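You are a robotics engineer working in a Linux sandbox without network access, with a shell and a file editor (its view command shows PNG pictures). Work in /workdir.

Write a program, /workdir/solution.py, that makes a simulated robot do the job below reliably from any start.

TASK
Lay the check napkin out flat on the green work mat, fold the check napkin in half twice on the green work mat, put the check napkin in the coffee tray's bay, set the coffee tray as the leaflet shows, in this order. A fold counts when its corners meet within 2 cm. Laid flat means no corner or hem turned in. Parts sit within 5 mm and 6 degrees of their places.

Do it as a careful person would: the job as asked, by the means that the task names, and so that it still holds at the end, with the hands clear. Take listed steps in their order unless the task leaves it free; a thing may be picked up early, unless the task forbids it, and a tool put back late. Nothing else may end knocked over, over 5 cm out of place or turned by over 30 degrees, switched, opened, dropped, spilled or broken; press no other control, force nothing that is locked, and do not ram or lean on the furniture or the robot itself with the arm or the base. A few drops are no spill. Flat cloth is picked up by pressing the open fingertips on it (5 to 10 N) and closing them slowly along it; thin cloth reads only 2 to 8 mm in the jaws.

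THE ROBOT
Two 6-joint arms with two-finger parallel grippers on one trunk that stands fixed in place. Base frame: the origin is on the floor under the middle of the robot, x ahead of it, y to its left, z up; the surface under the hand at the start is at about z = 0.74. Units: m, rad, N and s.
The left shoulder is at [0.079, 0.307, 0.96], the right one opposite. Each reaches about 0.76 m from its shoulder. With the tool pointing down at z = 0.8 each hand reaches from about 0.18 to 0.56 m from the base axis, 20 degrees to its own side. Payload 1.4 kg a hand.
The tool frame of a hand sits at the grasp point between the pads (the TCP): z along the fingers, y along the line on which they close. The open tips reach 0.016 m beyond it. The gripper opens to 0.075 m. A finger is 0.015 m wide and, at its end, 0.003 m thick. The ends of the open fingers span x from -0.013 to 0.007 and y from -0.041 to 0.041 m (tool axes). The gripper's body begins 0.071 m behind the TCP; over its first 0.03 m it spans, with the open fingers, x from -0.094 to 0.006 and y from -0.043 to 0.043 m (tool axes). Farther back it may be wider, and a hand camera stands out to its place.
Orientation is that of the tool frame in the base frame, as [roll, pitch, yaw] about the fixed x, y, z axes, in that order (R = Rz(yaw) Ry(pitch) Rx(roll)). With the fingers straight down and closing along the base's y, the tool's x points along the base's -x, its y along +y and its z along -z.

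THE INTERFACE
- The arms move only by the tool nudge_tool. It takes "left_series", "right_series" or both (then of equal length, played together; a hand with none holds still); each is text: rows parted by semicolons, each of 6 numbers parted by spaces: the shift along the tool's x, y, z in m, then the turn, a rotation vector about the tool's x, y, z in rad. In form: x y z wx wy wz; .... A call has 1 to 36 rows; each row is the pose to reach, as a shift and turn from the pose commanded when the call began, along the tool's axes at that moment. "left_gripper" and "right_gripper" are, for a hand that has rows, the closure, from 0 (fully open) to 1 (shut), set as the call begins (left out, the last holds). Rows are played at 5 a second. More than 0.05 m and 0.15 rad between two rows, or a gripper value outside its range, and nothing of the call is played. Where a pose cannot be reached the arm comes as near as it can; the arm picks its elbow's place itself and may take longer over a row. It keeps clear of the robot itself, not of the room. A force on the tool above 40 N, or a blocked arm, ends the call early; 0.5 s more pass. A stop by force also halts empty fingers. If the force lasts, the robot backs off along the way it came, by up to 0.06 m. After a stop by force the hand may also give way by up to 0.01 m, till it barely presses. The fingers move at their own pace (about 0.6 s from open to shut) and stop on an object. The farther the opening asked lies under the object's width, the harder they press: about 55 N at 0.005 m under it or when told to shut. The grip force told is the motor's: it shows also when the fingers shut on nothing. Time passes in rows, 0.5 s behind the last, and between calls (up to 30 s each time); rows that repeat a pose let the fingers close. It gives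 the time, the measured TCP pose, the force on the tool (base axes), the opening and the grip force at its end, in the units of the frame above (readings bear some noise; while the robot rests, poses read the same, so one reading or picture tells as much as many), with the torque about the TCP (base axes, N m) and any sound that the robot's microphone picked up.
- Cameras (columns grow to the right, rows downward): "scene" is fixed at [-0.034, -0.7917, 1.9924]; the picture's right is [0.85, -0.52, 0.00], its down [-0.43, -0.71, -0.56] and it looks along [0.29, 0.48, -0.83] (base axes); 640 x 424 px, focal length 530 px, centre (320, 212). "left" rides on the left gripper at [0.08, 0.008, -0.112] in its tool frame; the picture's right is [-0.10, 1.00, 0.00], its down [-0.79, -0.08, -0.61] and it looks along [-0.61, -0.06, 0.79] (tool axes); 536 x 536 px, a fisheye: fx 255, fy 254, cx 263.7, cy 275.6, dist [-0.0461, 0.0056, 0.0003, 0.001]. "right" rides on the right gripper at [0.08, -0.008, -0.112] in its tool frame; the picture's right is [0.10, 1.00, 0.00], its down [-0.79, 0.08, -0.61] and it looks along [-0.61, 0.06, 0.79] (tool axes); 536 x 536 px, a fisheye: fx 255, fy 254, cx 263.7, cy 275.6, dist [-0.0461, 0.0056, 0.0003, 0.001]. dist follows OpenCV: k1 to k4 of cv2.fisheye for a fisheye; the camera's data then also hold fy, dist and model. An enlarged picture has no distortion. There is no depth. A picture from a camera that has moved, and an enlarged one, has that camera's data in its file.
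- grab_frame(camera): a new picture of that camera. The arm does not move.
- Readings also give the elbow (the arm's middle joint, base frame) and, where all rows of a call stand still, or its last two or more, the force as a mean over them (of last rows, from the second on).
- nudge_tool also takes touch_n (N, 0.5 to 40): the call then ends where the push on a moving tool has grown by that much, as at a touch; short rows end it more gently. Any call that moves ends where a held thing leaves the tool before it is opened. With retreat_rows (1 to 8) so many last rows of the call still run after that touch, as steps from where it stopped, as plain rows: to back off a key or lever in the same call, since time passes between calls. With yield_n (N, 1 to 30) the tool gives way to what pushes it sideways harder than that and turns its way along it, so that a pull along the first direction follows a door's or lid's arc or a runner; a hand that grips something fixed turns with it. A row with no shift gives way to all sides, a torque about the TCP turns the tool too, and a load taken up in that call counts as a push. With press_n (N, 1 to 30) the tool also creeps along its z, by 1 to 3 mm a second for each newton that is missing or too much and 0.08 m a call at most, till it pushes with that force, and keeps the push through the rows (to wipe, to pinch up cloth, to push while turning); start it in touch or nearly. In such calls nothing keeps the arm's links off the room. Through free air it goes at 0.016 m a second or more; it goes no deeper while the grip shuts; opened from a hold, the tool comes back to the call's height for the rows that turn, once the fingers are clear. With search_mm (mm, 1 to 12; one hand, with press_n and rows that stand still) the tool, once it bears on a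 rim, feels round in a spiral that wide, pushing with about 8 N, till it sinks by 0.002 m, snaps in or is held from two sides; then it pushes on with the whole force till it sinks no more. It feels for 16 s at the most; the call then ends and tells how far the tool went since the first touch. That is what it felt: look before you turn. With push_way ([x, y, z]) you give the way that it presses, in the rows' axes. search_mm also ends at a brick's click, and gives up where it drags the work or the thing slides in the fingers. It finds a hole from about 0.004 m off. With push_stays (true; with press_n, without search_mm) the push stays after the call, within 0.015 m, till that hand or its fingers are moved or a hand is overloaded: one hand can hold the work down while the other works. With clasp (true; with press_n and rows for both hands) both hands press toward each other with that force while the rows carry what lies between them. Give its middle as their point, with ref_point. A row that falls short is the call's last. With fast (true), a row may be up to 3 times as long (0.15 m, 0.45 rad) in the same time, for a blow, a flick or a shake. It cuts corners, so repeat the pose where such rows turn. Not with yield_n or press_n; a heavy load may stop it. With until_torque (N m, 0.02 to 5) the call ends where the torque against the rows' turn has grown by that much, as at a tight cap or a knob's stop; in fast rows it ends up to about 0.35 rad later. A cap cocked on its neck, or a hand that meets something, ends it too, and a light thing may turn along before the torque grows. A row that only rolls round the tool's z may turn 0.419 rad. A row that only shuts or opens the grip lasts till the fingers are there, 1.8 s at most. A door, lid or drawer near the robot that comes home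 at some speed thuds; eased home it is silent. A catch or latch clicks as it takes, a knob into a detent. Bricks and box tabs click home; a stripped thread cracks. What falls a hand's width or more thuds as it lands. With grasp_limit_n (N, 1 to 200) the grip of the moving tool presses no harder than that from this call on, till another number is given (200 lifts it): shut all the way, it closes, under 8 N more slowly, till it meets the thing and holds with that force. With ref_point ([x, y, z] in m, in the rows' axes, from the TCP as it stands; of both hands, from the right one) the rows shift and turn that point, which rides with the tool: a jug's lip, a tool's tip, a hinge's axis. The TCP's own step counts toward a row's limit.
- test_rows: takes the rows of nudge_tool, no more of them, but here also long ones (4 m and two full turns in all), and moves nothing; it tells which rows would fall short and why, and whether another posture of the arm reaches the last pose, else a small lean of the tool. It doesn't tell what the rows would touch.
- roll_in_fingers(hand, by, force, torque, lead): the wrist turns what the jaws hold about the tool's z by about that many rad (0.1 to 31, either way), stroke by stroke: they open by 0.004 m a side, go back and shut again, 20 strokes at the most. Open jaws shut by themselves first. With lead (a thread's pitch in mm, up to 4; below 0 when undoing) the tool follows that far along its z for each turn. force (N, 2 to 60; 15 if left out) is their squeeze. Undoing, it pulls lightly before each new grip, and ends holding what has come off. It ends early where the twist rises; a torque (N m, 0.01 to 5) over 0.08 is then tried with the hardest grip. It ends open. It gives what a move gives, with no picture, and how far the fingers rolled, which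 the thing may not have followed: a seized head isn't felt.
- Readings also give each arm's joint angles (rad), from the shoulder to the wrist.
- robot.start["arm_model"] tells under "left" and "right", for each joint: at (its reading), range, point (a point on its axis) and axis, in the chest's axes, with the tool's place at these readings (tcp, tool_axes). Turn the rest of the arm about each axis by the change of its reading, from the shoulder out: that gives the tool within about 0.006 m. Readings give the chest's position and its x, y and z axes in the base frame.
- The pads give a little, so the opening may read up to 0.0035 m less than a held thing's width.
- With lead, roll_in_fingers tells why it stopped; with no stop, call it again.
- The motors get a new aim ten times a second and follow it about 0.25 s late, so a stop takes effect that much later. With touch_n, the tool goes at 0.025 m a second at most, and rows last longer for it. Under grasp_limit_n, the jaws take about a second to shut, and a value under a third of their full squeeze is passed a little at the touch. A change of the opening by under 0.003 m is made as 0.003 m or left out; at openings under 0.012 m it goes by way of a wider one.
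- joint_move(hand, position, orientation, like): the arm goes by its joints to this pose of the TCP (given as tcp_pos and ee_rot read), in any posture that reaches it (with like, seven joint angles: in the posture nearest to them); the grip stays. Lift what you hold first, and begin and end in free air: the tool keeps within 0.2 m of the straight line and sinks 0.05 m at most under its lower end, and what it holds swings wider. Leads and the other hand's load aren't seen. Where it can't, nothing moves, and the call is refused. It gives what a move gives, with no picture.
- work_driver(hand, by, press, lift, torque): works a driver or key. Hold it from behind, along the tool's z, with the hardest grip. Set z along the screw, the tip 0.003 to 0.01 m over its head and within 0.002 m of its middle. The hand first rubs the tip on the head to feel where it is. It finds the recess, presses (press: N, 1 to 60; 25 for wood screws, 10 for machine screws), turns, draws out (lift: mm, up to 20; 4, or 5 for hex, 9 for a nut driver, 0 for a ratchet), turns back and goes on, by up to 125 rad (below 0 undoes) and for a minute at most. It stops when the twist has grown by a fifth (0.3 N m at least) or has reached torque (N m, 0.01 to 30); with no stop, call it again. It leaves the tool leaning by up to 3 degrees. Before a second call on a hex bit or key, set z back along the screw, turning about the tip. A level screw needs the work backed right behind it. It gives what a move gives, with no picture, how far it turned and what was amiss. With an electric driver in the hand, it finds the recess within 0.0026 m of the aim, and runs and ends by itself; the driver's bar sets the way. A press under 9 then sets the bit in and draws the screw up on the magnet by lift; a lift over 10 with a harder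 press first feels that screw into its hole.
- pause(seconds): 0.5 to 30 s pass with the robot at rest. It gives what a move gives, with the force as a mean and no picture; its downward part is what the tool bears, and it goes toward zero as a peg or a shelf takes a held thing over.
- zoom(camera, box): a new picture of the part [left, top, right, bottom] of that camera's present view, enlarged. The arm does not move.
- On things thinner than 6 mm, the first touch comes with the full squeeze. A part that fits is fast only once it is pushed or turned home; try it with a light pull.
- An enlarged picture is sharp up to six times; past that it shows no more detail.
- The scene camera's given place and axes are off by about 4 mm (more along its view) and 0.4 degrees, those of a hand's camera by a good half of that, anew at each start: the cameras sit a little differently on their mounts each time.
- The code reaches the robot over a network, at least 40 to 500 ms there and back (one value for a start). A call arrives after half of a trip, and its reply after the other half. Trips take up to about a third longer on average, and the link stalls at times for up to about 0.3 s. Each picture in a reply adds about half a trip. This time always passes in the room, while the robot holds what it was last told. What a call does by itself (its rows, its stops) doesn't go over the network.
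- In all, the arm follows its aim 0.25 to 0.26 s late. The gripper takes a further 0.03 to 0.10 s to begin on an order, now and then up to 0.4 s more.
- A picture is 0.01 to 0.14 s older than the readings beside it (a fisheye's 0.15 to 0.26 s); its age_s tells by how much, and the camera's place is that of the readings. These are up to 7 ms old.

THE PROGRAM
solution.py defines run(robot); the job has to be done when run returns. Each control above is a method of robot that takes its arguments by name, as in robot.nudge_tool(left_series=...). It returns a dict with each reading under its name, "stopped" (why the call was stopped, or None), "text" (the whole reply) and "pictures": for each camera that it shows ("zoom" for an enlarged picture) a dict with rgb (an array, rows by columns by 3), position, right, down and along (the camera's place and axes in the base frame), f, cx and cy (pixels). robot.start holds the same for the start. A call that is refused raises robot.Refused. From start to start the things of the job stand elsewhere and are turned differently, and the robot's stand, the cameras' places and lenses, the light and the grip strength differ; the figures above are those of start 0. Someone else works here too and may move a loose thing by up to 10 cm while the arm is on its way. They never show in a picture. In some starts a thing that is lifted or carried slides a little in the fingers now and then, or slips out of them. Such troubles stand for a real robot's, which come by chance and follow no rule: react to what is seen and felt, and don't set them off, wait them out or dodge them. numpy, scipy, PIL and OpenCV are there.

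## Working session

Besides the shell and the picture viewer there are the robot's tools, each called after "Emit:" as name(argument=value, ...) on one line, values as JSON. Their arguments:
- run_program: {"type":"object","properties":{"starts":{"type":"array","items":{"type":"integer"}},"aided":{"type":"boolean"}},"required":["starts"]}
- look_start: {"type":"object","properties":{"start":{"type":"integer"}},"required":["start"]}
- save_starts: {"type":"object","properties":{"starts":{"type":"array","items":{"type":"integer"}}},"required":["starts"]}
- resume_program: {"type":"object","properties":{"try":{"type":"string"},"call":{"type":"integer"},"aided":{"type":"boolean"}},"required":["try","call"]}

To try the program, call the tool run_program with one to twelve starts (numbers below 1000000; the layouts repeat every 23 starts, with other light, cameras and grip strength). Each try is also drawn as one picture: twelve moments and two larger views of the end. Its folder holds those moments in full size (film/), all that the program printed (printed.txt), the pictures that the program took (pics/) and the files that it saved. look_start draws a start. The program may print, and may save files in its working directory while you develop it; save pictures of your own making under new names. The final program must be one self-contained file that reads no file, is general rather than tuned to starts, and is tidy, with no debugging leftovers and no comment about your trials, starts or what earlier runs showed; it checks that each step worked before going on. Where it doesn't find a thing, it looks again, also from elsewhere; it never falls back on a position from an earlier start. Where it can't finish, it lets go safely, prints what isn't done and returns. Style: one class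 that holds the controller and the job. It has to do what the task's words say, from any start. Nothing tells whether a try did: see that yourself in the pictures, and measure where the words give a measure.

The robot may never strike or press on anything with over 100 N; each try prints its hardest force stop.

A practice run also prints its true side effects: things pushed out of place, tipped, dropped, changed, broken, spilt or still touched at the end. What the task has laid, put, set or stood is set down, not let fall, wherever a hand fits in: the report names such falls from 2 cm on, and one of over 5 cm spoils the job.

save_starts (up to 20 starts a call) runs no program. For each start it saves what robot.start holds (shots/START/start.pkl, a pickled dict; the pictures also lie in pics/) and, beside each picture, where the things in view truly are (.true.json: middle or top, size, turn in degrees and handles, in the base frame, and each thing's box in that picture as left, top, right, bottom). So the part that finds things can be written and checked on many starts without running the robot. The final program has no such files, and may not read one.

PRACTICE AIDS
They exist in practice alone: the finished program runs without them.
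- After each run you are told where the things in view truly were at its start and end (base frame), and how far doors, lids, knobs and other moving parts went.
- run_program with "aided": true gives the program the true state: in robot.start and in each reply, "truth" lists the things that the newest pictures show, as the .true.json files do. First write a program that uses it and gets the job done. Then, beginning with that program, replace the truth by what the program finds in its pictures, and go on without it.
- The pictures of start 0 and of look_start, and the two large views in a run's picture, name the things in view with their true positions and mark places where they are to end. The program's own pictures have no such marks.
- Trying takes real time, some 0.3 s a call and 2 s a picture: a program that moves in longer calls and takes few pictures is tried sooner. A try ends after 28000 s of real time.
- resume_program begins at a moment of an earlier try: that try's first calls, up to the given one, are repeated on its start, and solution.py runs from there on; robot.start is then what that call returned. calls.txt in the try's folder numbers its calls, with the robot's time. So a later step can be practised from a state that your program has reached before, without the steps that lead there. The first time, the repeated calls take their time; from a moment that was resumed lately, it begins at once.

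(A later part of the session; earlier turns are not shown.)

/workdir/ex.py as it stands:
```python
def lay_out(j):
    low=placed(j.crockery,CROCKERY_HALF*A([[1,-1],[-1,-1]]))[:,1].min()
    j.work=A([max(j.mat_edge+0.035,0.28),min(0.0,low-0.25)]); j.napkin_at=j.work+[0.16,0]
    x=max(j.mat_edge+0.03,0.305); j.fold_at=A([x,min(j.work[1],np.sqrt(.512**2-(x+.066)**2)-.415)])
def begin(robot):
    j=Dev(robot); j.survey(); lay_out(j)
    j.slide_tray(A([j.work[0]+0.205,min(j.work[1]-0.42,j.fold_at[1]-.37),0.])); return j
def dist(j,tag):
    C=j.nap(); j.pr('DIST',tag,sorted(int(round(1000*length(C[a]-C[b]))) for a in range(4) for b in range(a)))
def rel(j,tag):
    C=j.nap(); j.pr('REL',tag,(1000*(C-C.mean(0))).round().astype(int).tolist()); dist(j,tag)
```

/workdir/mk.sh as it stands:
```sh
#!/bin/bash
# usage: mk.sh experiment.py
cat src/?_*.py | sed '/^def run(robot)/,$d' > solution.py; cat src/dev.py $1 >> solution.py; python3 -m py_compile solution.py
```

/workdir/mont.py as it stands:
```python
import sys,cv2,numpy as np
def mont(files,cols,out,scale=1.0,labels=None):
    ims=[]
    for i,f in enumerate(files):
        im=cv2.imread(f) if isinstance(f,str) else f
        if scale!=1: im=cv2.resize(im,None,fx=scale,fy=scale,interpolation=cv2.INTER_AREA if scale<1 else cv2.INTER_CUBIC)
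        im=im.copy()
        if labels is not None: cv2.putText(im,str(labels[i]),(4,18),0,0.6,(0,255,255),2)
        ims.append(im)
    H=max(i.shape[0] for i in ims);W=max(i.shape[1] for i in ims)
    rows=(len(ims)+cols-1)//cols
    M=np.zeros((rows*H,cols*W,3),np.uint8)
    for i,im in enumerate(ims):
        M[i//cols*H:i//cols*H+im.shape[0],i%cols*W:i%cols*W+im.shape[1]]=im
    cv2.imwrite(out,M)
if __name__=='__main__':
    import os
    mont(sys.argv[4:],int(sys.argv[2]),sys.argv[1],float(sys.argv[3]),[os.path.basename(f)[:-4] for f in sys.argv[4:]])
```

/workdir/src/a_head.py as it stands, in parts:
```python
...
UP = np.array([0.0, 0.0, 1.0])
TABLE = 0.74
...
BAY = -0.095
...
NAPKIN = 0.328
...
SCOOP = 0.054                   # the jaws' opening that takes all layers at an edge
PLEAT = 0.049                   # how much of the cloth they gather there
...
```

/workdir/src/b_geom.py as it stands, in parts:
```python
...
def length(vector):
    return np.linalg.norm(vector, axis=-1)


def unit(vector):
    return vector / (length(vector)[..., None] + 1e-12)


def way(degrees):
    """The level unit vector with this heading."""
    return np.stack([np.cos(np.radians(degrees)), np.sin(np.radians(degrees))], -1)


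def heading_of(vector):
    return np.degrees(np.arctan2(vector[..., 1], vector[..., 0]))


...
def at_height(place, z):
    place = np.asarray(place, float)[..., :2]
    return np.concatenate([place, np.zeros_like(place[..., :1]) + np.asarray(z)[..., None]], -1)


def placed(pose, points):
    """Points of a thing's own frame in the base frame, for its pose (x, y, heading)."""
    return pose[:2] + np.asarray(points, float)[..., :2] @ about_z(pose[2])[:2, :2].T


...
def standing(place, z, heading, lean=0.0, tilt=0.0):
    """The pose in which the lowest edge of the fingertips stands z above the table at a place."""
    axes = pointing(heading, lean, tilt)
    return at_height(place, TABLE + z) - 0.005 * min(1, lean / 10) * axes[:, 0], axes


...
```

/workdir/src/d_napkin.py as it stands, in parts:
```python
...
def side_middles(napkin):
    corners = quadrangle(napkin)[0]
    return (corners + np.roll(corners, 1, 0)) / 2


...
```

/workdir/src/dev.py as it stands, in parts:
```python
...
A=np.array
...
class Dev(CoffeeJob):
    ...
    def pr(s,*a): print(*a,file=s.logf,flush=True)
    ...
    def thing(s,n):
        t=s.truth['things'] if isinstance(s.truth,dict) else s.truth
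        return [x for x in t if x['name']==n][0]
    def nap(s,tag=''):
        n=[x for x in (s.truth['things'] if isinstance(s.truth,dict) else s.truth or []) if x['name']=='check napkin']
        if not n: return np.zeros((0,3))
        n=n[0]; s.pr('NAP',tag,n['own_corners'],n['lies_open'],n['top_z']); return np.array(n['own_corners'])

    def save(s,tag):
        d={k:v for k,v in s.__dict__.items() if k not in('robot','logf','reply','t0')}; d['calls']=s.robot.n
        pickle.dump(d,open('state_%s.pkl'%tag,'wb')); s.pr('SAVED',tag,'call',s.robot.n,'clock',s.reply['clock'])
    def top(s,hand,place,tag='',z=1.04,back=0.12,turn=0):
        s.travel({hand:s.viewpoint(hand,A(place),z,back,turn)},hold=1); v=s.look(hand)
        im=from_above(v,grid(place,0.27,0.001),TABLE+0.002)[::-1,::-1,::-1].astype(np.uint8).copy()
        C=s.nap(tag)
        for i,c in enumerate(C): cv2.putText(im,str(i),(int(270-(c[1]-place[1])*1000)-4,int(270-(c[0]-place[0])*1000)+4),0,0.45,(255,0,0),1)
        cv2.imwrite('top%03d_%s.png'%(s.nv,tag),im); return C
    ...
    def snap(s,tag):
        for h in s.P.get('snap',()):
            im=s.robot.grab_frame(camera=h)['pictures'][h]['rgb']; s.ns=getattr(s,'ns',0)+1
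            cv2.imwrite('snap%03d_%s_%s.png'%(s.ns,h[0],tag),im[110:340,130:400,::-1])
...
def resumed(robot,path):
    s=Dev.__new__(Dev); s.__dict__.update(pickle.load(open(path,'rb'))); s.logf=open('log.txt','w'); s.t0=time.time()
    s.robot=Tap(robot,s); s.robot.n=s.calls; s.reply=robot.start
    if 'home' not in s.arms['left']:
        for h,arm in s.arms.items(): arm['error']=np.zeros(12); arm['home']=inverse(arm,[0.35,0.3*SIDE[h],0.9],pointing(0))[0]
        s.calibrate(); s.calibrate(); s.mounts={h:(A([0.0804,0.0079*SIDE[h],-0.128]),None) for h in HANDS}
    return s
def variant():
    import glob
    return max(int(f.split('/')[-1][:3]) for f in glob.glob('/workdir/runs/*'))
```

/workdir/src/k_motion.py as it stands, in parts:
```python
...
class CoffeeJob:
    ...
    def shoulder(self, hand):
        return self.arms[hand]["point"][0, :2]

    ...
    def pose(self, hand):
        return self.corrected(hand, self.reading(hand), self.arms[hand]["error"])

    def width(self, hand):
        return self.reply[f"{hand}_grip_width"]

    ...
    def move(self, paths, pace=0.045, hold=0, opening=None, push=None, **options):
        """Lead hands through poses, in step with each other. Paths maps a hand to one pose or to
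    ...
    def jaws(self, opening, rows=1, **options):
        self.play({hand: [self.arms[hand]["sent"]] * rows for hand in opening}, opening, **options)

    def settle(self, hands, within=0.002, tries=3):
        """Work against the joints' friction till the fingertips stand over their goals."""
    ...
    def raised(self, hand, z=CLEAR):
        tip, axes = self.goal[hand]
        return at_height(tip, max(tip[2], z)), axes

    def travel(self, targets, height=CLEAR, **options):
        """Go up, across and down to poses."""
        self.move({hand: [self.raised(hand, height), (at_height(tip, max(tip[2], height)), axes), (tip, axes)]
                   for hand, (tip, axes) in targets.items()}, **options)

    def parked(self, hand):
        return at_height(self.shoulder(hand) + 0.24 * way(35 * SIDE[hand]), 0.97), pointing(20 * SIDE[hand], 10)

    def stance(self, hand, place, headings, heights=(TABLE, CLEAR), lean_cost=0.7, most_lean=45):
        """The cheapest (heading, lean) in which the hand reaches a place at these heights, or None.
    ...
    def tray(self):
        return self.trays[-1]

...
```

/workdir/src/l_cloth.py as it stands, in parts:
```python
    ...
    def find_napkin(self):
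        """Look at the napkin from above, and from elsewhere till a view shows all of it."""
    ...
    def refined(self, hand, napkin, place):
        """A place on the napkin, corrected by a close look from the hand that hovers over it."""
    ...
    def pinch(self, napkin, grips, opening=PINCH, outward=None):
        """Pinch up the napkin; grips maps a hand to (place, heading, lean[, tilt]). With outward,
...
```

View /workdir/v/a.png

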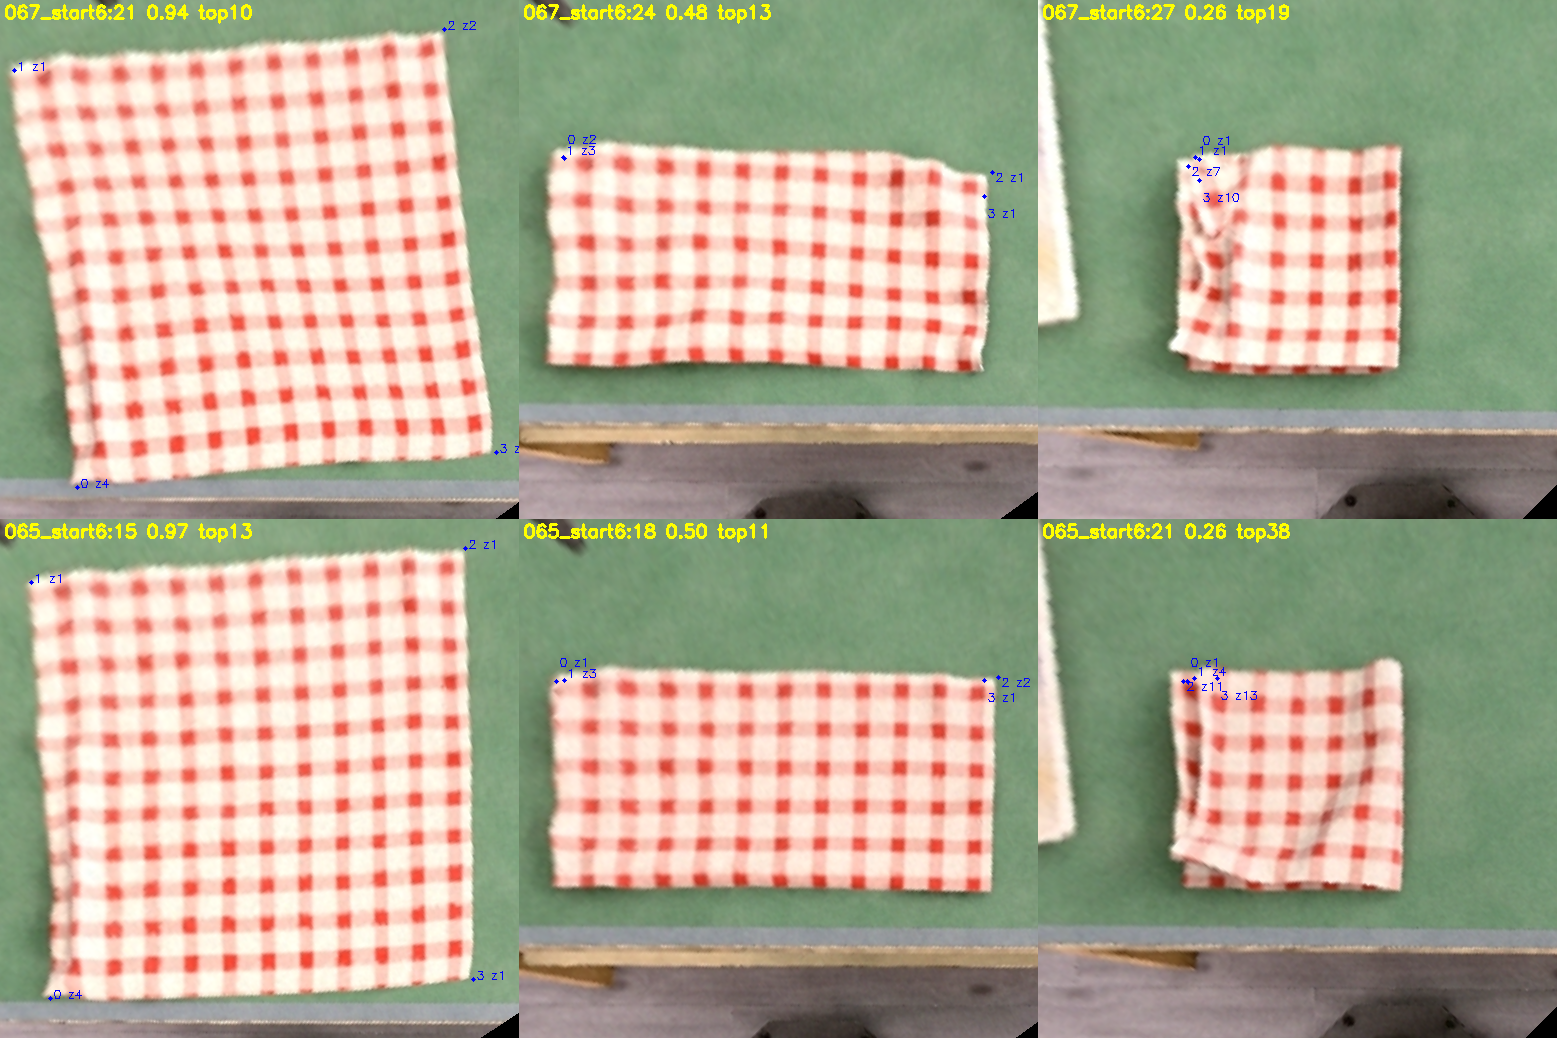

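```bash
cd /workdir
cat > e.py <<'E'
def lay4(j,tag):
    C=j.nap(); j.pr('L',tag,'y',(1000*(C[:,1]-C[1,1])).round().astype(int).tolist(),'x',(1000*(C[:,0]-C[1,0])).round().astype(int).tolist(),'z',(1000*(C[:,2]-TABLE)).round().astype(int).tolist(),'y1 %.3f'%C[1,1],'max %d'%(1000*length(C[:,None]-C).max()),'top %d'%(1000*(j.thing('check napkin')['top_z']-TABLE)),'hand',j.pose('right')[0].round(3),j.width('right'))
def scoop(j,napkin,edge,inward,tilt):
    sg=np.sign(inward[1]); grip=(edge+(PLEAT-SCOOP/2)*inward,heading_of(sg*inward)-90,0,sg*tilt)
    j.pinch(napkin,{'right':grip},SCOOP,{'right':-inward}); return j.goal['right'][0][:2]
def fold2(self,napkin,sg):
    hand = "right"
    start, end = sorted(side_middles(napkin), key=lambda middle: sg*middle[1])[::3]
    across = unit(end - start)
    heading = heading_of(sg*across) - 90
    landing = end - PLEAT * across
    self.travel({hand: standing(landing, 0.085, heading), "left": self.parked("left")}, opening={hand: SCOOP}, hold=1)
    landing = self.refined(hand, napkin, landing) + self.P.get("over", 0.002) * across
    grip = scoop(self,napkin, start, across, 2); lay4(self,'scooped')
    radius = length(landing - grip) / 2
    self.move({hand: [standing(grip + (1 - np.cos(angle)) / 2 * (landing - grip),
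                               0.012 + 0.85 * radius * np.sin(angle) ** 1.3, heading)
                      for angle in np.radians([15, 35, 60, 90, 120, 145, 165, 180])]}, pace=0.02)
    self.snap("down"); lay4(self,'down')
    self.jaws({hand: 0.05})
    lean = self.stance(hand, landing + 0.09 * across, [(heading, 0)], (TABLE + 0.01,))[1]
    self.move({hand: [standing(landing + (0.025 + ahead) * across, self.P.get("sweep", 0.012), heading, lean * share)
                      for ahead, share in ((0.025, 1), (0.06, 1))]}, pace=0.015)
    self.snap("swept")
    self.move({hand: self.raised(hand)})
    self.napkin_at = end - NAPKIN / 4 * across
def carry(j,n,tilt=4,pleat=PLEAT,lift=.06):
    h='right'; fold,hems=sorted(side_middles(n),key=lambda m:m[1])[::3]; u=unit(hems-fold)
    grip=scoop(j,n,fold,u,tilt); lay4(j,'up')
    bay,hd=placed(j.tray,[BAY,0]),j.tray[2]; end=bay-(NAPKIN/4-pleat)*way(hd+90)
    j.move({h:[(at_height(grip,TABLE+lift),j.goal[h][1]),standing(end+.19*way(hd+90),lift,hd)]},pace=.022); lay4(j,'drag'); j.snap('drag')
    j.move({h:[standing(end+.04*way(hd+90),lift,hd),standing(end,.026,hd)]},pace=.022); lay4(j,'in'); j.snap('in')
    j.jaws({h:.06}); lay4(j,'open'); j.snap('open'); j.move({h:j.raised(h)}); j.top('right',bay,'bay'); lay4(j,'bay'); j.save('bay')
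def iron(j,place,w0,w1,outward,z=.006,force=7,tag='iron'):
    h='right'; hd=j.tray[2]
    j.travel({h:standing(place,.05,hd)},opening={h:w0}); j.settle([h],tries=1); j.snap('above')
    def press(p): j.move({h:standing(p+0.002*unit(p-j.shoulder(h)),z+.002,hd)},pace=.015,push={h:-force*UP},slips=True)
    press(place); lay4(j,'pressed'); j.snap('pressed')
    for w in np.linspace(w0,w1,3)[1:]:
        press(place+(w-w0)/2*outward); j.jaws({h:w},grasp_limit_n=30,slips=True); lay4(j,'w')
    j.snap('pulled'); j.move({h:j.raised(h)}); j.top('right',placed(j.tray,[BAY,0]),tag); lay4(j,tag)
def run(robot):
    v=variant()
    if v==70:
        j=resumed(robot,'/workdir/runs/065_start6/state_v18.pkl'); j.P={'snap':('right',)}
        n=j.find_napkin(); fold2(j,n,-1); n=j.find_napkin(); lay4(j,'fold2'); carry(j,n)
    if v==71:
        j=resumed(robot,'/workdir/runs/067_start6/state_v27.pkl'); j.P={'snap':('right',)}
        n=j.find_napkin(); lay4(j,'start'); carry(j,n)
        C=j.nap(); left=way(j.tray[2]+90); ahead=way(j.tray[2])
        spine=C[1,:2]-.16*left-.035*ahead
        iron(j,spine+.033*left,.05,.066,left)
        C=j.nap(); spine=C[1,:2]-.16*left-.08*ahead
        iron(j,spine+.033*left,.05,.074,left,tag='iron2')
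E
cat ex.py e.py > e10.py; ./mk.sh e10.py
```

```text
(no output)
```

Emit:
resume_program(try="065_start6", call=102, aided=true)

```text
start 6: the program ran to its end; ended at 236 s after 56 calls; force stops 0; side effects: none; picture: runs/070_start6/film.png
truly, at the start (base frame, m): check napkin middle [0.481, -0.065, 0.763], its own corners [[0.52, 0.063, 0.743], [0.489, -0.054, 0.74], [0.372, -0.16, 0.741], [0.527, -0.074, 0.751]], 20% lying open; green work mat top [0.52, -0.05, 0.74], turned 0.0 degrees; coffee tray's bay top [0.478, -0.372, 0.746], turned -104.0 degrees; coffee tray middle [0.57, -0.395, 0.75], turned -104.0 degrees; blue coffee beaker middle [0.364, 0.262, 0.771], turned -82.0 degrees; blue coffee beaker middle [0.459, 0.189, 0.771], turned -82.0 degrees; cream pourer middle [0.543, 0.2, 0.778], turned -82.0 degrees; small tumbler middle [0.532, 0.285, 0.782], turned -82.0 degrees; small tumbler middle [0.628, 0.212, 0.782], turned -82.0 degrees; yellow sugar pot middle [0.448, 0.273, 0.77], turned -82.0 degrees; sugar pot lid middle [0.375, 0.178, 0.759], turned -82.0 degrees; crockery tray middle [0.496, 0.237, 0.746], turned -82.0 degrees
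truly, at the end (base frame, m): check napkin middle [0.404, -0.523, 0.752], its own corners [[0.482, -0.617, 0.756], [0.483, -0.618, 0.747], [0.478, -0.602, 0.747], [0.511, -0.46, 0.76]], 31% lying open; green work mat top [0.52, -0.05, 0.74], turned 0.0 degrees; coffee tray's bay top [0.398, -0.549, 0.746], turned -88.0 degrees; coffee tray middle [0.493, -0.546, 0.75], turned -88.0 degrees; blue coffee beaker middle [0.364, 0.262, 0.771], turned -82.0 degrees; blue coffee beaker middle [0.459, 0.189, 0.771], turned -82.0 degrees; cream pourer middle [0.543, 0.2, 0.778], turned -82.0 degrees; small tumbler middle [0.532, 0.285, 0.782], turned -82.0 degrees; small tumbler middle [0.628, 0.212, 0.782], turned -82.0 degrees; yellow sugar pot middle [0.448, 0.273, 0.77], turned -82.0 degrees; sugar pot lid middle [0.375, 0.178, 0.759], turned -82.0 degrees; crockery tray middle [0.496, 0.237, 0.746], turned -82.0 degrees
```

Emit:
resume_program(try="067_start6", call=168, aided=true)

```text
start 6: the program ran to its end; ended at 326 s after 55 calls; force stops 0; side effects: none; picture: runs/071_start6/film.png
truly, at the start (base frame, m): check napkin middle [0.481, -0.065, 0.763], its own corners [[0.52, 0.063, 0.743], [0.489, -0.054, 0.74], [0.372, -0.16, 0.741], [0.527, -0.074, 0.751]], 20% lying open; green work mat top [0.52, -0.05, 0.74], turned 0.0 degrees; coffee tray's bay top [0.478, -0.372, 0.746], turned -104.0 degrees; coffee tray middle [0.57, -0.395, 0.75], turned -104.0 degrees; blue coffee beaker middle [0.364, 0.262, 0.771], turned -82.0 degrees; blue coffee beaker middle [0.459, 0.189, 0.771], turned -82.0 degrees; cream pourer middle [0.543, 0.2, 0.778], turned -82.0 degrees; small tumbler middle [0.532, 0.285, 0.782], turned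 -82.0 degrees; small tumbler middle [0.628, 0.212, 0.782], turned -82.0 degrees; yellow sugar pot middle [0.448, 0.273, 0.77], turned -82.0 degrees; sugar pot lid middle [0.375, 0.178, 0.759], turned -82.0 degrees; crockery tray middle [0.496, 0.237, 0.746], turned -82.0 degrees
truly, at the end (base frame, m): check napkin middle [0.393, -0.522, 0.75], its own corners [[0.457, -0.428, 0.747], [0.459, -0.435, 0.751], [0.454, -0.433, 0.753], [0.442, -0.44, 0.755]], 25% lying open; green work mat top [0.52, -0.05, 0.74], turned 0.0 degrees; coffee tray's bay top [0.398, -0.549, 0.746], turned -88.0 degrees; coffee tray middle [0.493, -0.546, 0.75], turned -88.0 degrees; blue coffee beaker middle [0.364, 0.262, 0.771], turned -82.0 degrees; blue coffee beaker middle [0.459, 0.189, 0.771], turned -82.0 degrees; cream pourer middle [0.543, 0.2, 0.778], turned -82.0 degrees; small tumbler middle [0.532, 0.285, 0.782], turned -82.0 degrees; small tumbler middle [0.628, 0.212, 0.782], turned -82.0 degrees; yellow sugar pot middle [0.448, 0.273, 0.77], turned -82.0 degrees; sugar pot lid middle [0.375, 0.178, 0.759], turned -82.0 degrees; crockery tray middle [0.496, 0.237, 0.746], turned -82.0 degrees
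```

```bash
cd /workdir; for r in 070 071; do grep -h '^L \|TROUBLE\|SAVED bay\|SLIP' runs/${r}_*/log.txt | cut -c1-170; tail -n 2 runs/${r}_*/printed.txt | cut -c1-200; done; cat tops.py snaps.py
```

```text
SLIP
L scooped y [0, 0, -314, -304] x [-15, 0, 28, 26] z [20, 11, 3, 1] y1 0.021 max 317 top 32 hand [ 0.37  -0.011  0.745] 0.0027
L down y [9, 0, -70, -59] x [-15, 0, 18, 16] z [13, 18, 2, 1] y1 -0.224 max 86 top 43 hand [ 0.376 -0.251  0.75 ] 0.0027
L fold2 y [5, 0, 20, 32] x [-2, 0, 10, 7] z [13, 1, 1, 1] y1 -0.315 max 32 top 17 hand [ 0.26  -0.243  1.039] 0.0502
L up y [4, 0, 3, 16] x [-1, 0, 1, 6] z [31, 15, 4, 1] y1 -0.302 max 33 top 31 hand [ 0.373 -0.264  0.75 ] 0.0038
L drag y [0, 0, -16, 51] x [-3, 0, -12, 30] z [80, 67, 29, 1] y1 -0.414 max 99 top 79 hand [ 0.397 -0.397  0.798] 0.0038
L in y [4, 0, 5, 148] x [-2, 0, -3, 32] z [45, 32, 8, 20] y1 -0.608 max 151 top 45 hand [ 0.403 -0.589  0.765] 0.0038
L open y [1, 0, 16, 158] x [-1, 0, -5, 28] z [16, 7, 7, 20] y1 -0.618 max 160 top 41 hand [ 0.405 -0.59   0.765] 0.0605
L bay y [1, 0, 16, 158] x [-1, 0, -5, 28] z [16, 7, 7, 20] y1 -0.618 max 160 top 41 hand [ 0.305 -0.482  1.04 ] 0.0605
SAVED bay call 158 clock 236.0
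L start y [-3, 0, 5, -3] x [-2, 0, -7, -18] z [1, 1, 7, 10] y1 0.036 max 20 top 19 hand [ 0.285 -0.114  1.04 ] 0.0497
L up y [-3, 0, 5, -6] x [-1, 0, -7, -17] z [1, 1, 6, 7] y1 0.039 max 19 top 36 hand [ 0.376 -0.077  0.749] 0.0027
L drag y [0, 0, 6, -5] x [0, 0, -7, -16] z [1, 2, 6, 8] y1 -0.294 max 18 top 87 hand [ 0.396 -0.398  0.8  ] 0.0027
L in y [12, 0, 2, -8] x [-2, 0, -4, -16] z [9, 10, 13, 15] y1 -0.460 max 25 top 52 hand [ 0.402 -0.59   0.766] 0.0027
L open y [11, 0, 2, -7] x [-2, 0, -4, -15] z [8, 10, 13, 15] y1 -0.459 max 23 top 36 hand [ 0.404 -0.591  0.765] 0.0599
L bay y [11, 0, 2, -8] x [-2, 0, -4, -15] z [8, 10, 13, 15] y1 -0.459 max 24 top 36 hand [ 0.305 -0.483  1.041] 0.0599
SAVED bay call 198 clock 299.0
L pressed y [11, 0, 2, -8] x [-2, 0, -4, -15] z [8, 10, 13, 15] y1 -0.459 max 24 top 27 hand [ 0.432 -0.588  0.748] 0.0497
L w y [11, 0, 2, -6] x [-2, 0, -5, -16] z [8, 9, 12, 15] y1 -0.458 max 23 top 26 hand [ 0.432 -0.586  0.748] 0.0578
L w y [11, 0, 2, -5] x [-2, 0, -5, -17] z [8, 9, 12, 15] y1 -0.454 max 23 top 27 hand [ 0.433 -0.586  0.748] 0.0656
L iron y [11, 0, 2, -5] x [-3, 0, -5, -17] z [8, 9, 12, 15] y1 -0.453 max 22 top 28 hand [ 0.306 -0.483  1.042] 0.0656
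L pressed y [10, 0, 2, -5] x [-2, 0, -4, -16] z [8, 9, 12, 15] y1 -0.452 max 21 top 25 hand [ 0.384 -0.583  0.748] 0.0497
L w y [9, 0, 2, -6] x [-3, 0, -5, -17] z [8, 10, 12, 14] y1 -0.445 max 21 top 26 hand [ 0.385 -0.583  0.748] 0.0613
L w y [7, 0, 2, -6] x [-1, 0, -5, -16] z [7, 11, 12, 15] y1 -0.435 max 21 top 26 hand [ 0.386 -0.578  0.749] 0.0742
L iron2 y [7, 0, 2, -5] x [-2, 0, -5, -17] z [7, 11, 13, 15] y1 -0.435 max 20 top 26 hand [ 0.303 -0.481  1.038] 0.0745
import cv2,glob,sys,numpy as np,os
K=float(os.environ.get('K',.5)); rows=[]
for d in sorted(x for a in sys.argv[1:] for x in glob.glob(f'runs/{a}*')):
    fs=sorted(glob.glob(d+'/top*.png'))[-int(os.environ.get('N',9)):]; r=[]
    for f in fs:
        im=cv2.imread(f); m=int(im.shape[0]*.1); im=cv2.resize(im[m:-m,m:-m],(int(380*K),)*2,interpolation=cv2.INTER_AREA); cv2.putText(im,d.split('start')[1]+':'+f.split('top')[1][:-4],(2,12),0,.42,(0,255,255),1); r.append(im)
    if r: rows.append(np.hstack(r))
W=max(r.shape[1] for r in rows); cv2.imwrite('v/a.png',np.vstack([np.pad(r,((0,0),(0,W-r.shape[1]),(0,0))) for r in rows]))
import cv2,glob,sys
from mont import mont
fs=[f for d in sys.argv[2:] for p in('snap','top') for f in sorted(glob.glob(glob.glob(f'runs/{d}*')[0]+f'/{p}*.png'))]
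sz=cv2.imread(fs[0]).shape[1::-1] if "snap" in fs[0] else (270,230)
import os; K=float(os.environ.get("K",.8))
def ld(f):
    im=cv2.imread(f); return cv2.resize(im[70:-70,45:-45],sz,interpolation=cv2.INTER_AREA) if '/top' in f else im
mont([cv2.resize(ld(f),None,fx=K,fy=K,interpolation=cv2.INTER_AREA) for f in fs],int(sys.argv[1]),"v/a.png",1,[f[5:8]+f.split('/')[-1][4:-4] for f in fs])
```

```bash
cd /workdir; K=.85 python3 snaps.py 7 070 071
```

```text
(no output)
```

View /workdir/v/a.png

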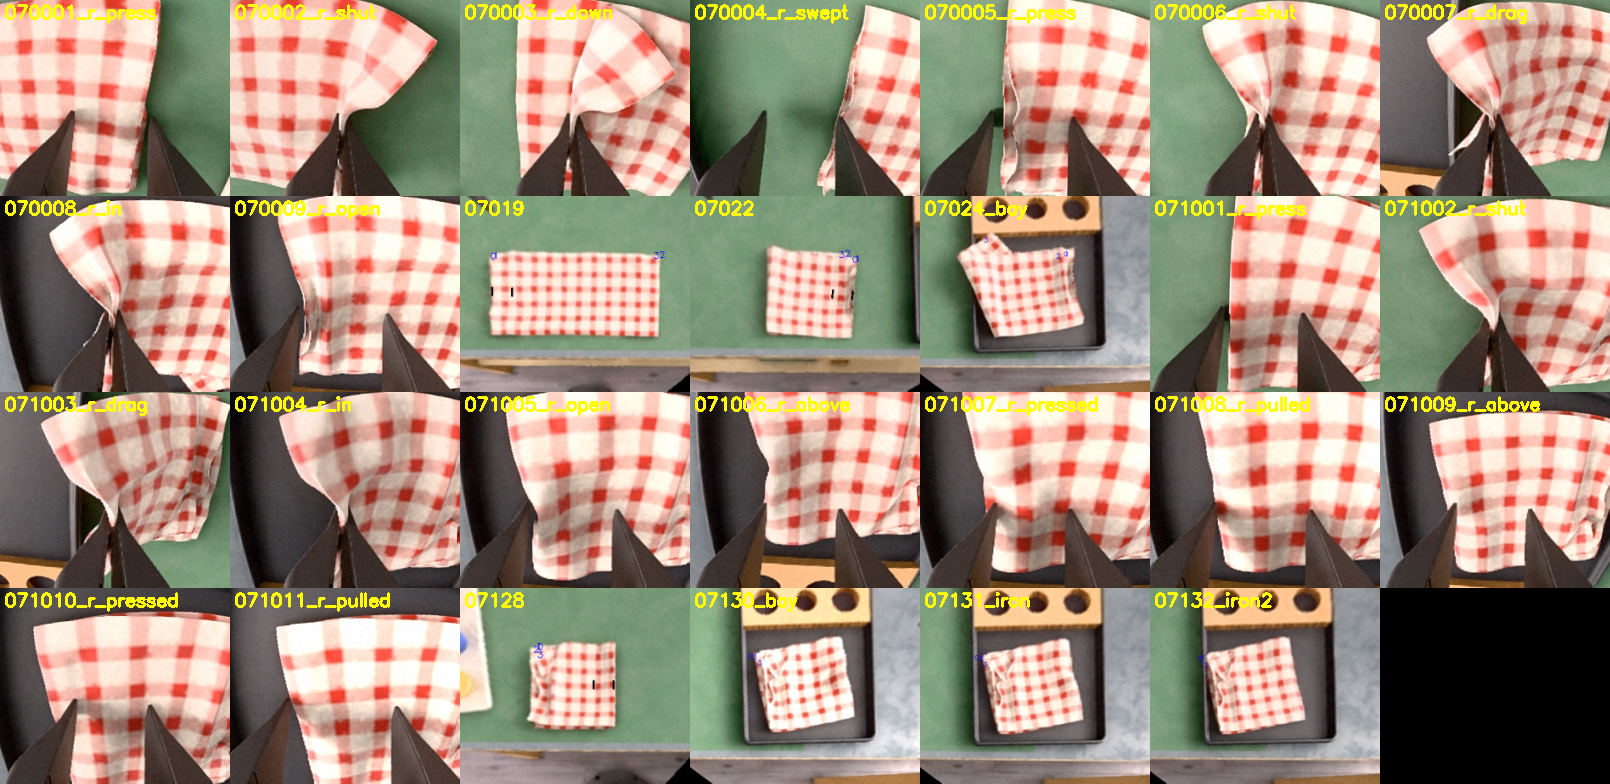

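```bash
cd /workdir; tail -n 32 runs/066_start6/solution.py | cut -c1-260; grep -hv '^  ' runs/066_start6/log.txt | grep -v '^SAVED\|^NAP  ' | cut -c1-160 | tail -30
```

```text
    low=placed(j.crockery,CROCKERY_HALF*A([[1,-1],[-1,-1]]))[:,1].min()
    j.work=A([max(j.mat_edge+0.035,0.28),min(0.0,low-0.25)]); j.napkin_at=j.work+[0.16,0]
    x=max(j.mat_edge+0.03,0.305); j.fold_at=A([x,min(j.work[1],np.sqrt(.512**2-(x+.066)**2)-.415)])
def begin(robot):
    j=Dev(robot); j.survey(); lay_out(j)
    j.slide_tray(A([j.work[0]+0.205,min(j.work[1]-0.42,j.fold_at[1]-.37),0.])); return j
def dist(j,tag):
    C=j.nap(); j.pr('DIST',tag,sorted(int(round(1000*length(C[a]-C[b]))) for a in range(4) for b in range(a)))
def rel(j,tag):
    C=j.nap(); j.pr('REL',tag,(1000*(C-C.mean(0))).round().astype(int).tolist()); dist(j,tag)
def tap(j,place,heading,opening=0,fwd=0):
    h='right'; ac=way(heading+90)
    j.travel({h:standing(place-fwd*ac,0.035,heading)},height=TABLE+.05,opening={h:opening})
    if fwd: j.move({h:[standing(place-fwd*ac,0.014,heading),standing(place,0.010,heading)]},pace=.015)
    j.press_on_cloth({h:(place,heading,0)}); j.jaws({h:opening},rows=2)
def up(j,tag): j.move({'right':j.raised('right',TABLE+.05)}); rel(j,tag); j.pr('top',j.thing('check napkin')['top_z'])
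def run(robot):
    j=resumed(robot,'/workdir/runs/065_start6/state_v21.pkl'); j.P={}
    n=j.find_napkin(); rel(j,'start')
    fold,hems=sorted(side_middles(n),key=lambda m:m[1])[::3]; ac=unit(hems-fold); hd=heading_of(ac)-90; far=way(hd)
    j.travel({'right':standing(fold,0.085,hd)},opening={'right':.04},hold=1); sh=j.refined('right',n,fold)-fold; fold=fold+sh; hems=hems+sh
    for k in (0.06,0.0,-0.06):
        tap(j,fold+k*far+0.008*ac,hd); rel(j,'pressed'); up(j,'tap%g'%k)
    n=j.find_napkin()
    for k in (0.06,0.02):
        tap(j,fold+k*far+0.012*ac,hd,fwd=.03); rel(j,'pressed'); up(j,'fwd%g'%k)
    n=j.find_napkin()
    fold,hems=sorted(side_middles(n),key=lambda m:m[1])[::3]; hems=hems+sh
    p=hems+0.06*far-(0.008+0.03)*ac
    tap(j,p,hd,0.06); rel(j,'pressed'); j.jaws({'right':0.04},grasp_limit_n=30,slips=True,rows=2); rel(j,'sheared'); up(j,'shear')
    n=j.find_napkin()
    j.put_in_bay(n); j.top('right',placed(j.tray,[BAY,0]),'bay'); rel(j,'bay'); j.save('bay')
DIST pressed [6, 8, 10, 21, 27, 28]
REL tap-0.06 [[-2, 6, -5], [0, 1, -3], [-2, 9, 2], [4, -18, 5]]
DIST tap-0.06 [6, 8, 10, 21, 27, 28]
top 0.769
NAP look [[0.454, 0.041, 0.741], [0.456, 0.036, 0.743], [0.454, 0.044, 0.748], [0.46, 0.017, 0.751]] 0.26 0.769
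REL pressed [[-2, 7, -5], [0, 1, -3], [-2, 10, 2], [4, -18, 5]]
DIST pressed [7, 8, 10, 21, 28, 29]
REL fwd0.06 [[-2, 7, -5], [0, 1, -3], [-2, 10, 2], [4, -18, 5]]
DIST fwd0.06 [7, 8, 10, 21, 28, 29]
top 0.767
REL pressed [[-2, 7, -4], [0, 1, -2], [-2, 10, 2], [5, -18, 6]]
DIST pressed [7, 7, 10, 21, 28, 29]
REL fwd0.02 [[-2, 7, -4], [0, 1, -2], [-2, 10, 2], [4, -18, 6]]
DIST fwd0.02 [7, 7, 10, 21, 28, 29]
top 0.767
NAP look [[0.454, 0.043, 0.741], [0.456, 0.037, 0.743], [0.454, 0.046, 0.747], [0.46, 0.018, 0.751]] 0.26 0.767
REL pressed [[-2, 6, -3], [0, 1, -2], [-2, 10, -2], [5, -19, 8]]
DIST pressed [4, 5, 9, 23, 28, 31]
REL sheared [[-1, 9, -9], [1, 0, -8], [-1, 9, -8], [1, -19, 24]]
DIST sheared [1, 9, 9, 37, 43, 43]
REL shear [[-1, 5, -5], [-1, 2, -4], [-2, 8, -4], [5, -16, 11]]
DIST shear [3, 3, 6, 24, 27, 29]
top 0.764
NAP look [[0.452, 0.046, 0.741], [0.452, 0.043, 0.742], [0.451, 0.049, 0.742], [0.458, 0.025, 0.757]] 0.26 0.764
SHIFT right [-0.002  -0.0047] 0.98340374
SLIP
W [0.0027]
NAP bay [[0.448, -0.436, 0.748], [0.451, -0.447, 0.749], [0.453, -0.448, 0.751], [0.465, -0.469, 0.758]] 0.26 0.776
REL bay [[-6, 14, -3], [-3, 3, -2], [-1, 2, 0], [11, -19, 7]]
DIST bay [3, 11, 13, 25, 28, 38]
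```

```bash
cd /workdir; python3 - <<'E'
s=open('e.py').read()
s=s[:s.index('def run(robot)')]
s+='''def inch(j,hemfinger,u,delta,z=.006,force=7,w0=.05,tag='inch',top=None):
    h='right'; hd=heading_of(u)-90; place=hemfinger-w0/2*u
    j.travel({h:standing(place,.05,hd)},opening={h:w0}); j.settle([h],tries=1); j.snap('above')
    def press(p): j.move({h:standing(p+0.002*unit(p-j.shoulder(h)),z+.002,hd)},pace=.015,push={h:-force*UP},slips=True)
    press(place); lay4(j,'pressed')
    for d in (.5,1):
        press(place+d*delta/2*u); j.jaws({h:w0-d*delta},grasp_limit_n=30,slips=True)
    lay4(j,'closed'); j.snap('closed')
    for d in (.5,1):
        press(place+(1+d)*delta/2*u); j.jaws({h:w0-delta+d*delta},grasp_limit_n=30,slips=True)
    lay4(j,'opened'); j.snap('opened'); j.move({h:j.raised(h)}); j.top('right',top if top is not None else place,tag); lay4(j,tag)
def slide(j,p,u,delta,z=.006,force=4,tag='slide'):
    h='right'; hd=heading_of(u)-90
    j.travel({h:standing(p,.05,hd)},opening={h:0}); j.settle([h],tries=1)
    j.move({h:standing(p,z+.002,hd)},pace=.015,push={h:-force*UP},slips=True); lay4(j,'pressed')
    j.move({h:standing(p+delta*u,z+.002,hd)},pace=.03,push={h:-force*UP},slips=True,hold=2); lay4(j,'slid'); j.snap('slid')
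    j.move({h:j.raised(h)}); j.top('right',p,tag); lay4(j,tag)
def run(robot):
    v=variant(); Y=A([0,1.]); X=A([1.,0])
    if v==72:
        j=resumed(robot,'/workdir/runs/065_start6/state_v21.pkl'); j.P={'snap':('right',)}
        n=j.find_napkin(); lay4(j,'start')
        inch(j,j.nap()[3,:2]-.025*X-.03*Y,Y,.02,z=.003)
        inch(j,j.nap()[3,:2]-.025*X-.03*Y,Y,.012,z=.003)
        j.save('inched'); n=j.find_napkin(); carry(j,n)
        inch(j,j.nap()[3,:2]-.025*X-.03*Y,Y,.02,z=.009)
    if v==73:
        j=resumed(robot,'/workdir/runs/065_start6/state_v21.pkl'); j.P={'snap':('right',)}
        n=j.find_napkin(); lay4(j,'start')
        slide(j,j.nap()[3,:2]-.02*X-.04*Y,Y,.025,z=.004,force=2)
        slide(j,j.nap()[3,:2]-.02*X-.04*Y,Y,.025,z=.003,force=6)
'''
open('e.py','w').write(s)
E
cat ex.py e.py > e10.py; ./mk.sh e10.py
```

```text
(no output)
```

Emit:
resume_program(try="065_start6", call=129, aided=true)

```text
start 6: the program ran to its end; ended at 293 s after 78 calls; force stops 0; side effects: none; picture: runs/072_start6/film.png
truly, at the start (base frame, m): check napkin middle [0.481, -0.065, 0.763], its own corners [[0.52, 0.063, 0.743], [0.489, -0.054, 0.74], [0.372, -0.16, 0.741], [0.527, -0.074, 0.751]], 20% lying open; green work mat top [0.52, -0.05, 0.74], turned 0.0 degrees; coffee tray's bay top [0.478, -0.372, 0.746], turned -104.0 degrees; coffee tray middle [0.57, -0.395, 0.75], turned -104.0 degrees; blue coffee beaker middle [0.364, 0.262, 0.771], turned -82.0 degrees; blue coffee beaker middle [0.459, 0.189, 0.771], turned -82.0 degrees; cream pourer middle [0.543, 0.2, 0.778], turned -82.0 degrees; small tumbler middle [0.532, 0.285, 0.782], turned -82.0 degrees; small tumbler middle [0.628, 0.212, 0.782], turned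 -82.0 degrees; yellow sugar pot middle [0.448, 0.273, 0.77], turned -82.0 degrees; sugar pot lid middle [0.375, 0.178, 0.759], turned -82.0 degrees; crockery tray middle [0.496, 0.237, 0.746], turned -82.0 degrees
truly, at the end (base frame, m): check napkin middle [0.404, -0.53, 0.75], its own corners [[0.471, -0.43, 0.747], [0.473, -0.443, 0.749], [0.47, -0.439, 0.752], [0.473, -0.46, 0.755]], 26% lying open; green work mat top [0.52, -0.05, 0.74], turned 0.0 degrees; coffee tray's bay top [0.398, -0.549, 0.746], turned -88.0 degrees; coffee tray middle [0.493, -0.546, 0.75], turned -88.0 degrees; blue coffee beaker middle [0.364, 0.262, 0.771], turned -82.0 degrees; blue coffee beaker middle [0.459, 0.189, 0.771], turned -82.0 degrees; cream pourer middle [0.543, 0.2, 0.778], turned -82.0 degrees; small tumbler middle [0.532, 0.285, 0.782], turned -82.0 degrees; small tumbler middle [0.628, 0.212, 0.782], turned -82.0 degrees; yellow sugar pot middle [0.448, 0.273, 0.77], turned -82.0 degrees; sugar pot lid middle [0.375, 0.178, 0.759], turned -82.0 degrees; crockery tray middle [0.496, 0.237, 0.746], turned -82.0 degrees
```

Emit:
resume_program(try="065_start6", call=129, aided=true)

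```text
start 6: the program ran to its end; ended at 224 s after 16 calls; force stops 0; side effects: none; picture: runs/073_start6/film.png
truly, at the start (base frame, m): check napkin middle [0.481, -0.065, 0.763], its own corners [[0.52, 0.063, 0.743], [0.489, -0.054, 0.74], [0.372, -0.16, 0.741], [0.527, -0.074, 0.751]], 20% lying open; green work mat top [0.52, -0.05, 0.74], turned 0.0 degrees; coffee tray's bay top [0.478, -0.372, 0.746], turned -104.0 degrees; coffee tray middle [0.57, -0.395, 0.75], turned -104.0 degrees; blue coffee beaker middle [0.364, 0.262, 0.771], turned -82.0 degrees; blue coffee beaker middle [0.459, 0.189, 0.771], turned -82.0 degrees; cream pourer middle [0.543, 0.2, 0.778], turned -82.0 degrees; small tumbler middle [0.532, 0.285, 0.782], turned -82.0 degrees; small tumbler middle [0.628, 0.212, 0.782], turned -82.0 degrees; yellow sugar pot middle [0.448, 0.273, 0.77], turned -82.0 degrees; sugar pot lid middle [0.375, 0.178, 0.759], turned -82.0 degrees; crockery tray middle [0.496, 0.237, 0.746], turned -82.0 degrees
truly, at the end (base frame, m): check napkin middle [0.386, -0.028, 0.744], its own corners [[0.444, 0.07, 0.741], [0.447, 0.065, 0.742], [0.443, 0.073, 0.747], [0.45, 0.049, 0.752]], 26% lying open; green work mat top [0.52, -0.05, 0.74], turned 0.0 degrees; coffee tray's bay top [0.398, -0.549, 0.746], turned -88.0 degrees; coffee tray middle [0.493, -0.546, 0.75], turned -88.0 degrees; blue coffee beaker middle [0.364, 0.262, 0.771], turned -82.0 degrees; blue coffee beaker middle [0.459, 0.189, 0.771], turned -82.0 degrees; cream pourer middle [0.543, 0.2, 0.778], turned -82.0 degrees; small tumbler middle [0.532, 0.285, 0.782], turned -82.0 degrees; small tumbler middle [0.628, 0.212, 0.782], turned -82.0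 degrees; yellow sugar pot middle [0.448, 0.273, 0.77], turned -82.0 degrees; sugar pot lid middle [0.375, 0.178, 0.759], turned -82.0 degrees; crockery tray middle [0.496, 0.237, 0.746], turned -82.0 degrees
```

```bash
cd /workdir; cat > lr.sh <<'E'
#!/bin/bash
for r in "$@"; do echo == $r; grep -h '^L \|TROUBLE\|SAVED [a-uw-z]\|SLIP' runs/${r}_*/log.txt | cut -c1-170; tail -n 2 runs/${r}_*/printed.txt | cut -c1-200; done
E
chmod +x lr.sh; ./lr.sh 072 073;  K=.85 python3 snaps.py 7 072 073
```

```text
== 072
L start y [5, 0, 8, -18] x [-2, 0, -2, 0] z [1, 4, 11, 13] y1 0.036 max 26 top 38 hand [ 0.286 -0.115  1.041] 0.05
L pressed y [5, 0, 7, -18] x [-2, 0, -2, 0] z [1, 4, 11, 11] y1 0.036 max 25 top 38 hand [ 0.432 -0.038  0.741] 0.05
L closed y [6, 0, 9, -16] x [-2, 0, -2, -2] z [1, 2, 8, 10] y1 0.030 max 25 top 19 hand [ 0.431 -0.028  0.742] 0.0289
L opened y [5, 0, 8, -17] x [-2, 0, -3, 1] z [1, 2, 7, 10] y1 0.046 max 25 top 20 hand [ 0.43  -0.025  0.742] 0.0494
L inch y [6, 0, 9, -14] x [-2, 0, -3, 1] z [1, 2, 7, 10] y1 0.046 max 23 top 20 hand [ 0.332 -0.109  1.04 ] 0.0497
L pressed y [6, 0, 9, -15] x [-2, 0, -2, 1] z [1, 2, 7, 10] y1 0.046 max 24 top 20 hand [ 0.43  -0.023  0.742] 0.0497
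L closed y [5, 0, 8, -15] x [-1, 0, -2, 0] z [1, 2, 7, 10] y1 0.042 max 23 top 19 hand [ 0.429 -0.018  0.742] 0.0375
L opened y [5, 0, 8, -15] x [-2, 0, -3, 1] z [1, 2, 7, 10] y1 0.049 max 23 top 19 hand [ 0.429 -0.018  0.743] 0.0502
L inch y [5, 0, 9, -14] x [-2, 0, -4, 1] z [1, 2, 6, 10] y1 0.049 max 23 top 19 hand [ 0.331 -0.097  1.042] 0.0502
SAVED inched call 163 clock 243.2
L up y [5, 0, 9, -15] x [-2, 0, -4, 0] z [1, 2, 6, 10] y1 0.050 max 24 top 39 hand [ 0.38  -0.072  0.752] 0.0027
L drag y [8, 0, 9, -15] x [-3, 0, -5, -1] z [1, 2, 7, 9] y1 -0.284 max 24 top 86 hand [ 0.397 -0.396  0.799] 0.0027
L in y [13, 0, 4, -18] x [-1, 0, -3, 1] z [7, 9, 12, 15] y1 -0.456 max 32 top 52 hand [ 0.402 -0.591  0.766] 0.0027
L open y [13, 0, 3, -18] x [-1, 0, -3, 1] z [7, 9, 12, 16] y1 -0.455 max 32 top 32 hand [ 0.402 -0.591  0.765] 0.0605
L bay y [13, 0, 3, -18] x [-1, 0, -3, 1] z [7, 9, 12, 16] y1 -0.455 max 32 top 28 hand [ 0.306 -0.485  1.041] 0.0605
SAVED bay call 191 clock 276.0
L pressed y [13, 0, 3, -18] x [-1, 0, -3, 1] z [7, 9, 14, 15] y1 -0.455 max 32 top 28 hand [ 0.448 -0.527  0.747] 0.0505
L closed y [13, 0, 3, -16] x [0, 0, -3, -2] z [7, 9, 13, 13] y1 -0.461 max 29 top 28 hand [ 0.449 -0.521  0.748] 0.0289
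L opened y [12, 0, 3, -18] x [-2, 0, -3, 0] z [7, 9, 13, 15] y1 -0.443 max 31 top 26 hand [ 0.45  -0.515  0.748] 0.0494
L inch y [13, 0, 4, -17] x [-2, 0, -3, 0] z [7, 9, 12, 15] y1 -0.443 max 31 top 25 hand [ 0.344 -0.463  1.043] 0.0497
== 073
L start y [5, 0, 8, -18] x [-2, 0, -2, 0] z [1, 4, 11, 13] y1 0.036 max 26 top 38 hand [ 0.286 -0.115  1.041] 0.05
L pressed y [5, 0, 7, -19] x [-2, 0, -2, 0] z [1, 4, 12, 14] y1 0.036 max 27 top 38 hand [ 0.435 -0.023  0.743] 0.0
L slid y [5, 0, 7, -18] x [-3, 0, -4, 2] z [2, 5, 11, 14] y1 0.057 max 26 top 36 hand [0.436 0.    0.744] 0.0
L slide y [5, 0, 8, -17] x [-3, 0, -4, 2] z [1, 3, 8, 12] y1 0.057 max 26 top 36 hand [ 0.339 -0.094  1.037] 0.0
L pressed y [5, 0, 7, -18] x [-3, 0, -4, 2] z [1, 3, 9, 13] y1 0.057 max 26 top 36 hand [ 0.431 -0.001  0.742] 0.0
L slid y [5, 0, 8, -18] x [-3, 0, -4, 3] z [1, 3, 8, 13] y1 0.065 max 27 top 35 hand [0.429 0.012 0.742] 0.0
L slide y [5, 0, 8, -16] x [-3, 0, -4, 3] z [1, 2, 7, 12] y1 0.065 max 25 top 35 hand [ 0.337 -0.076  1.039] 0.0
```

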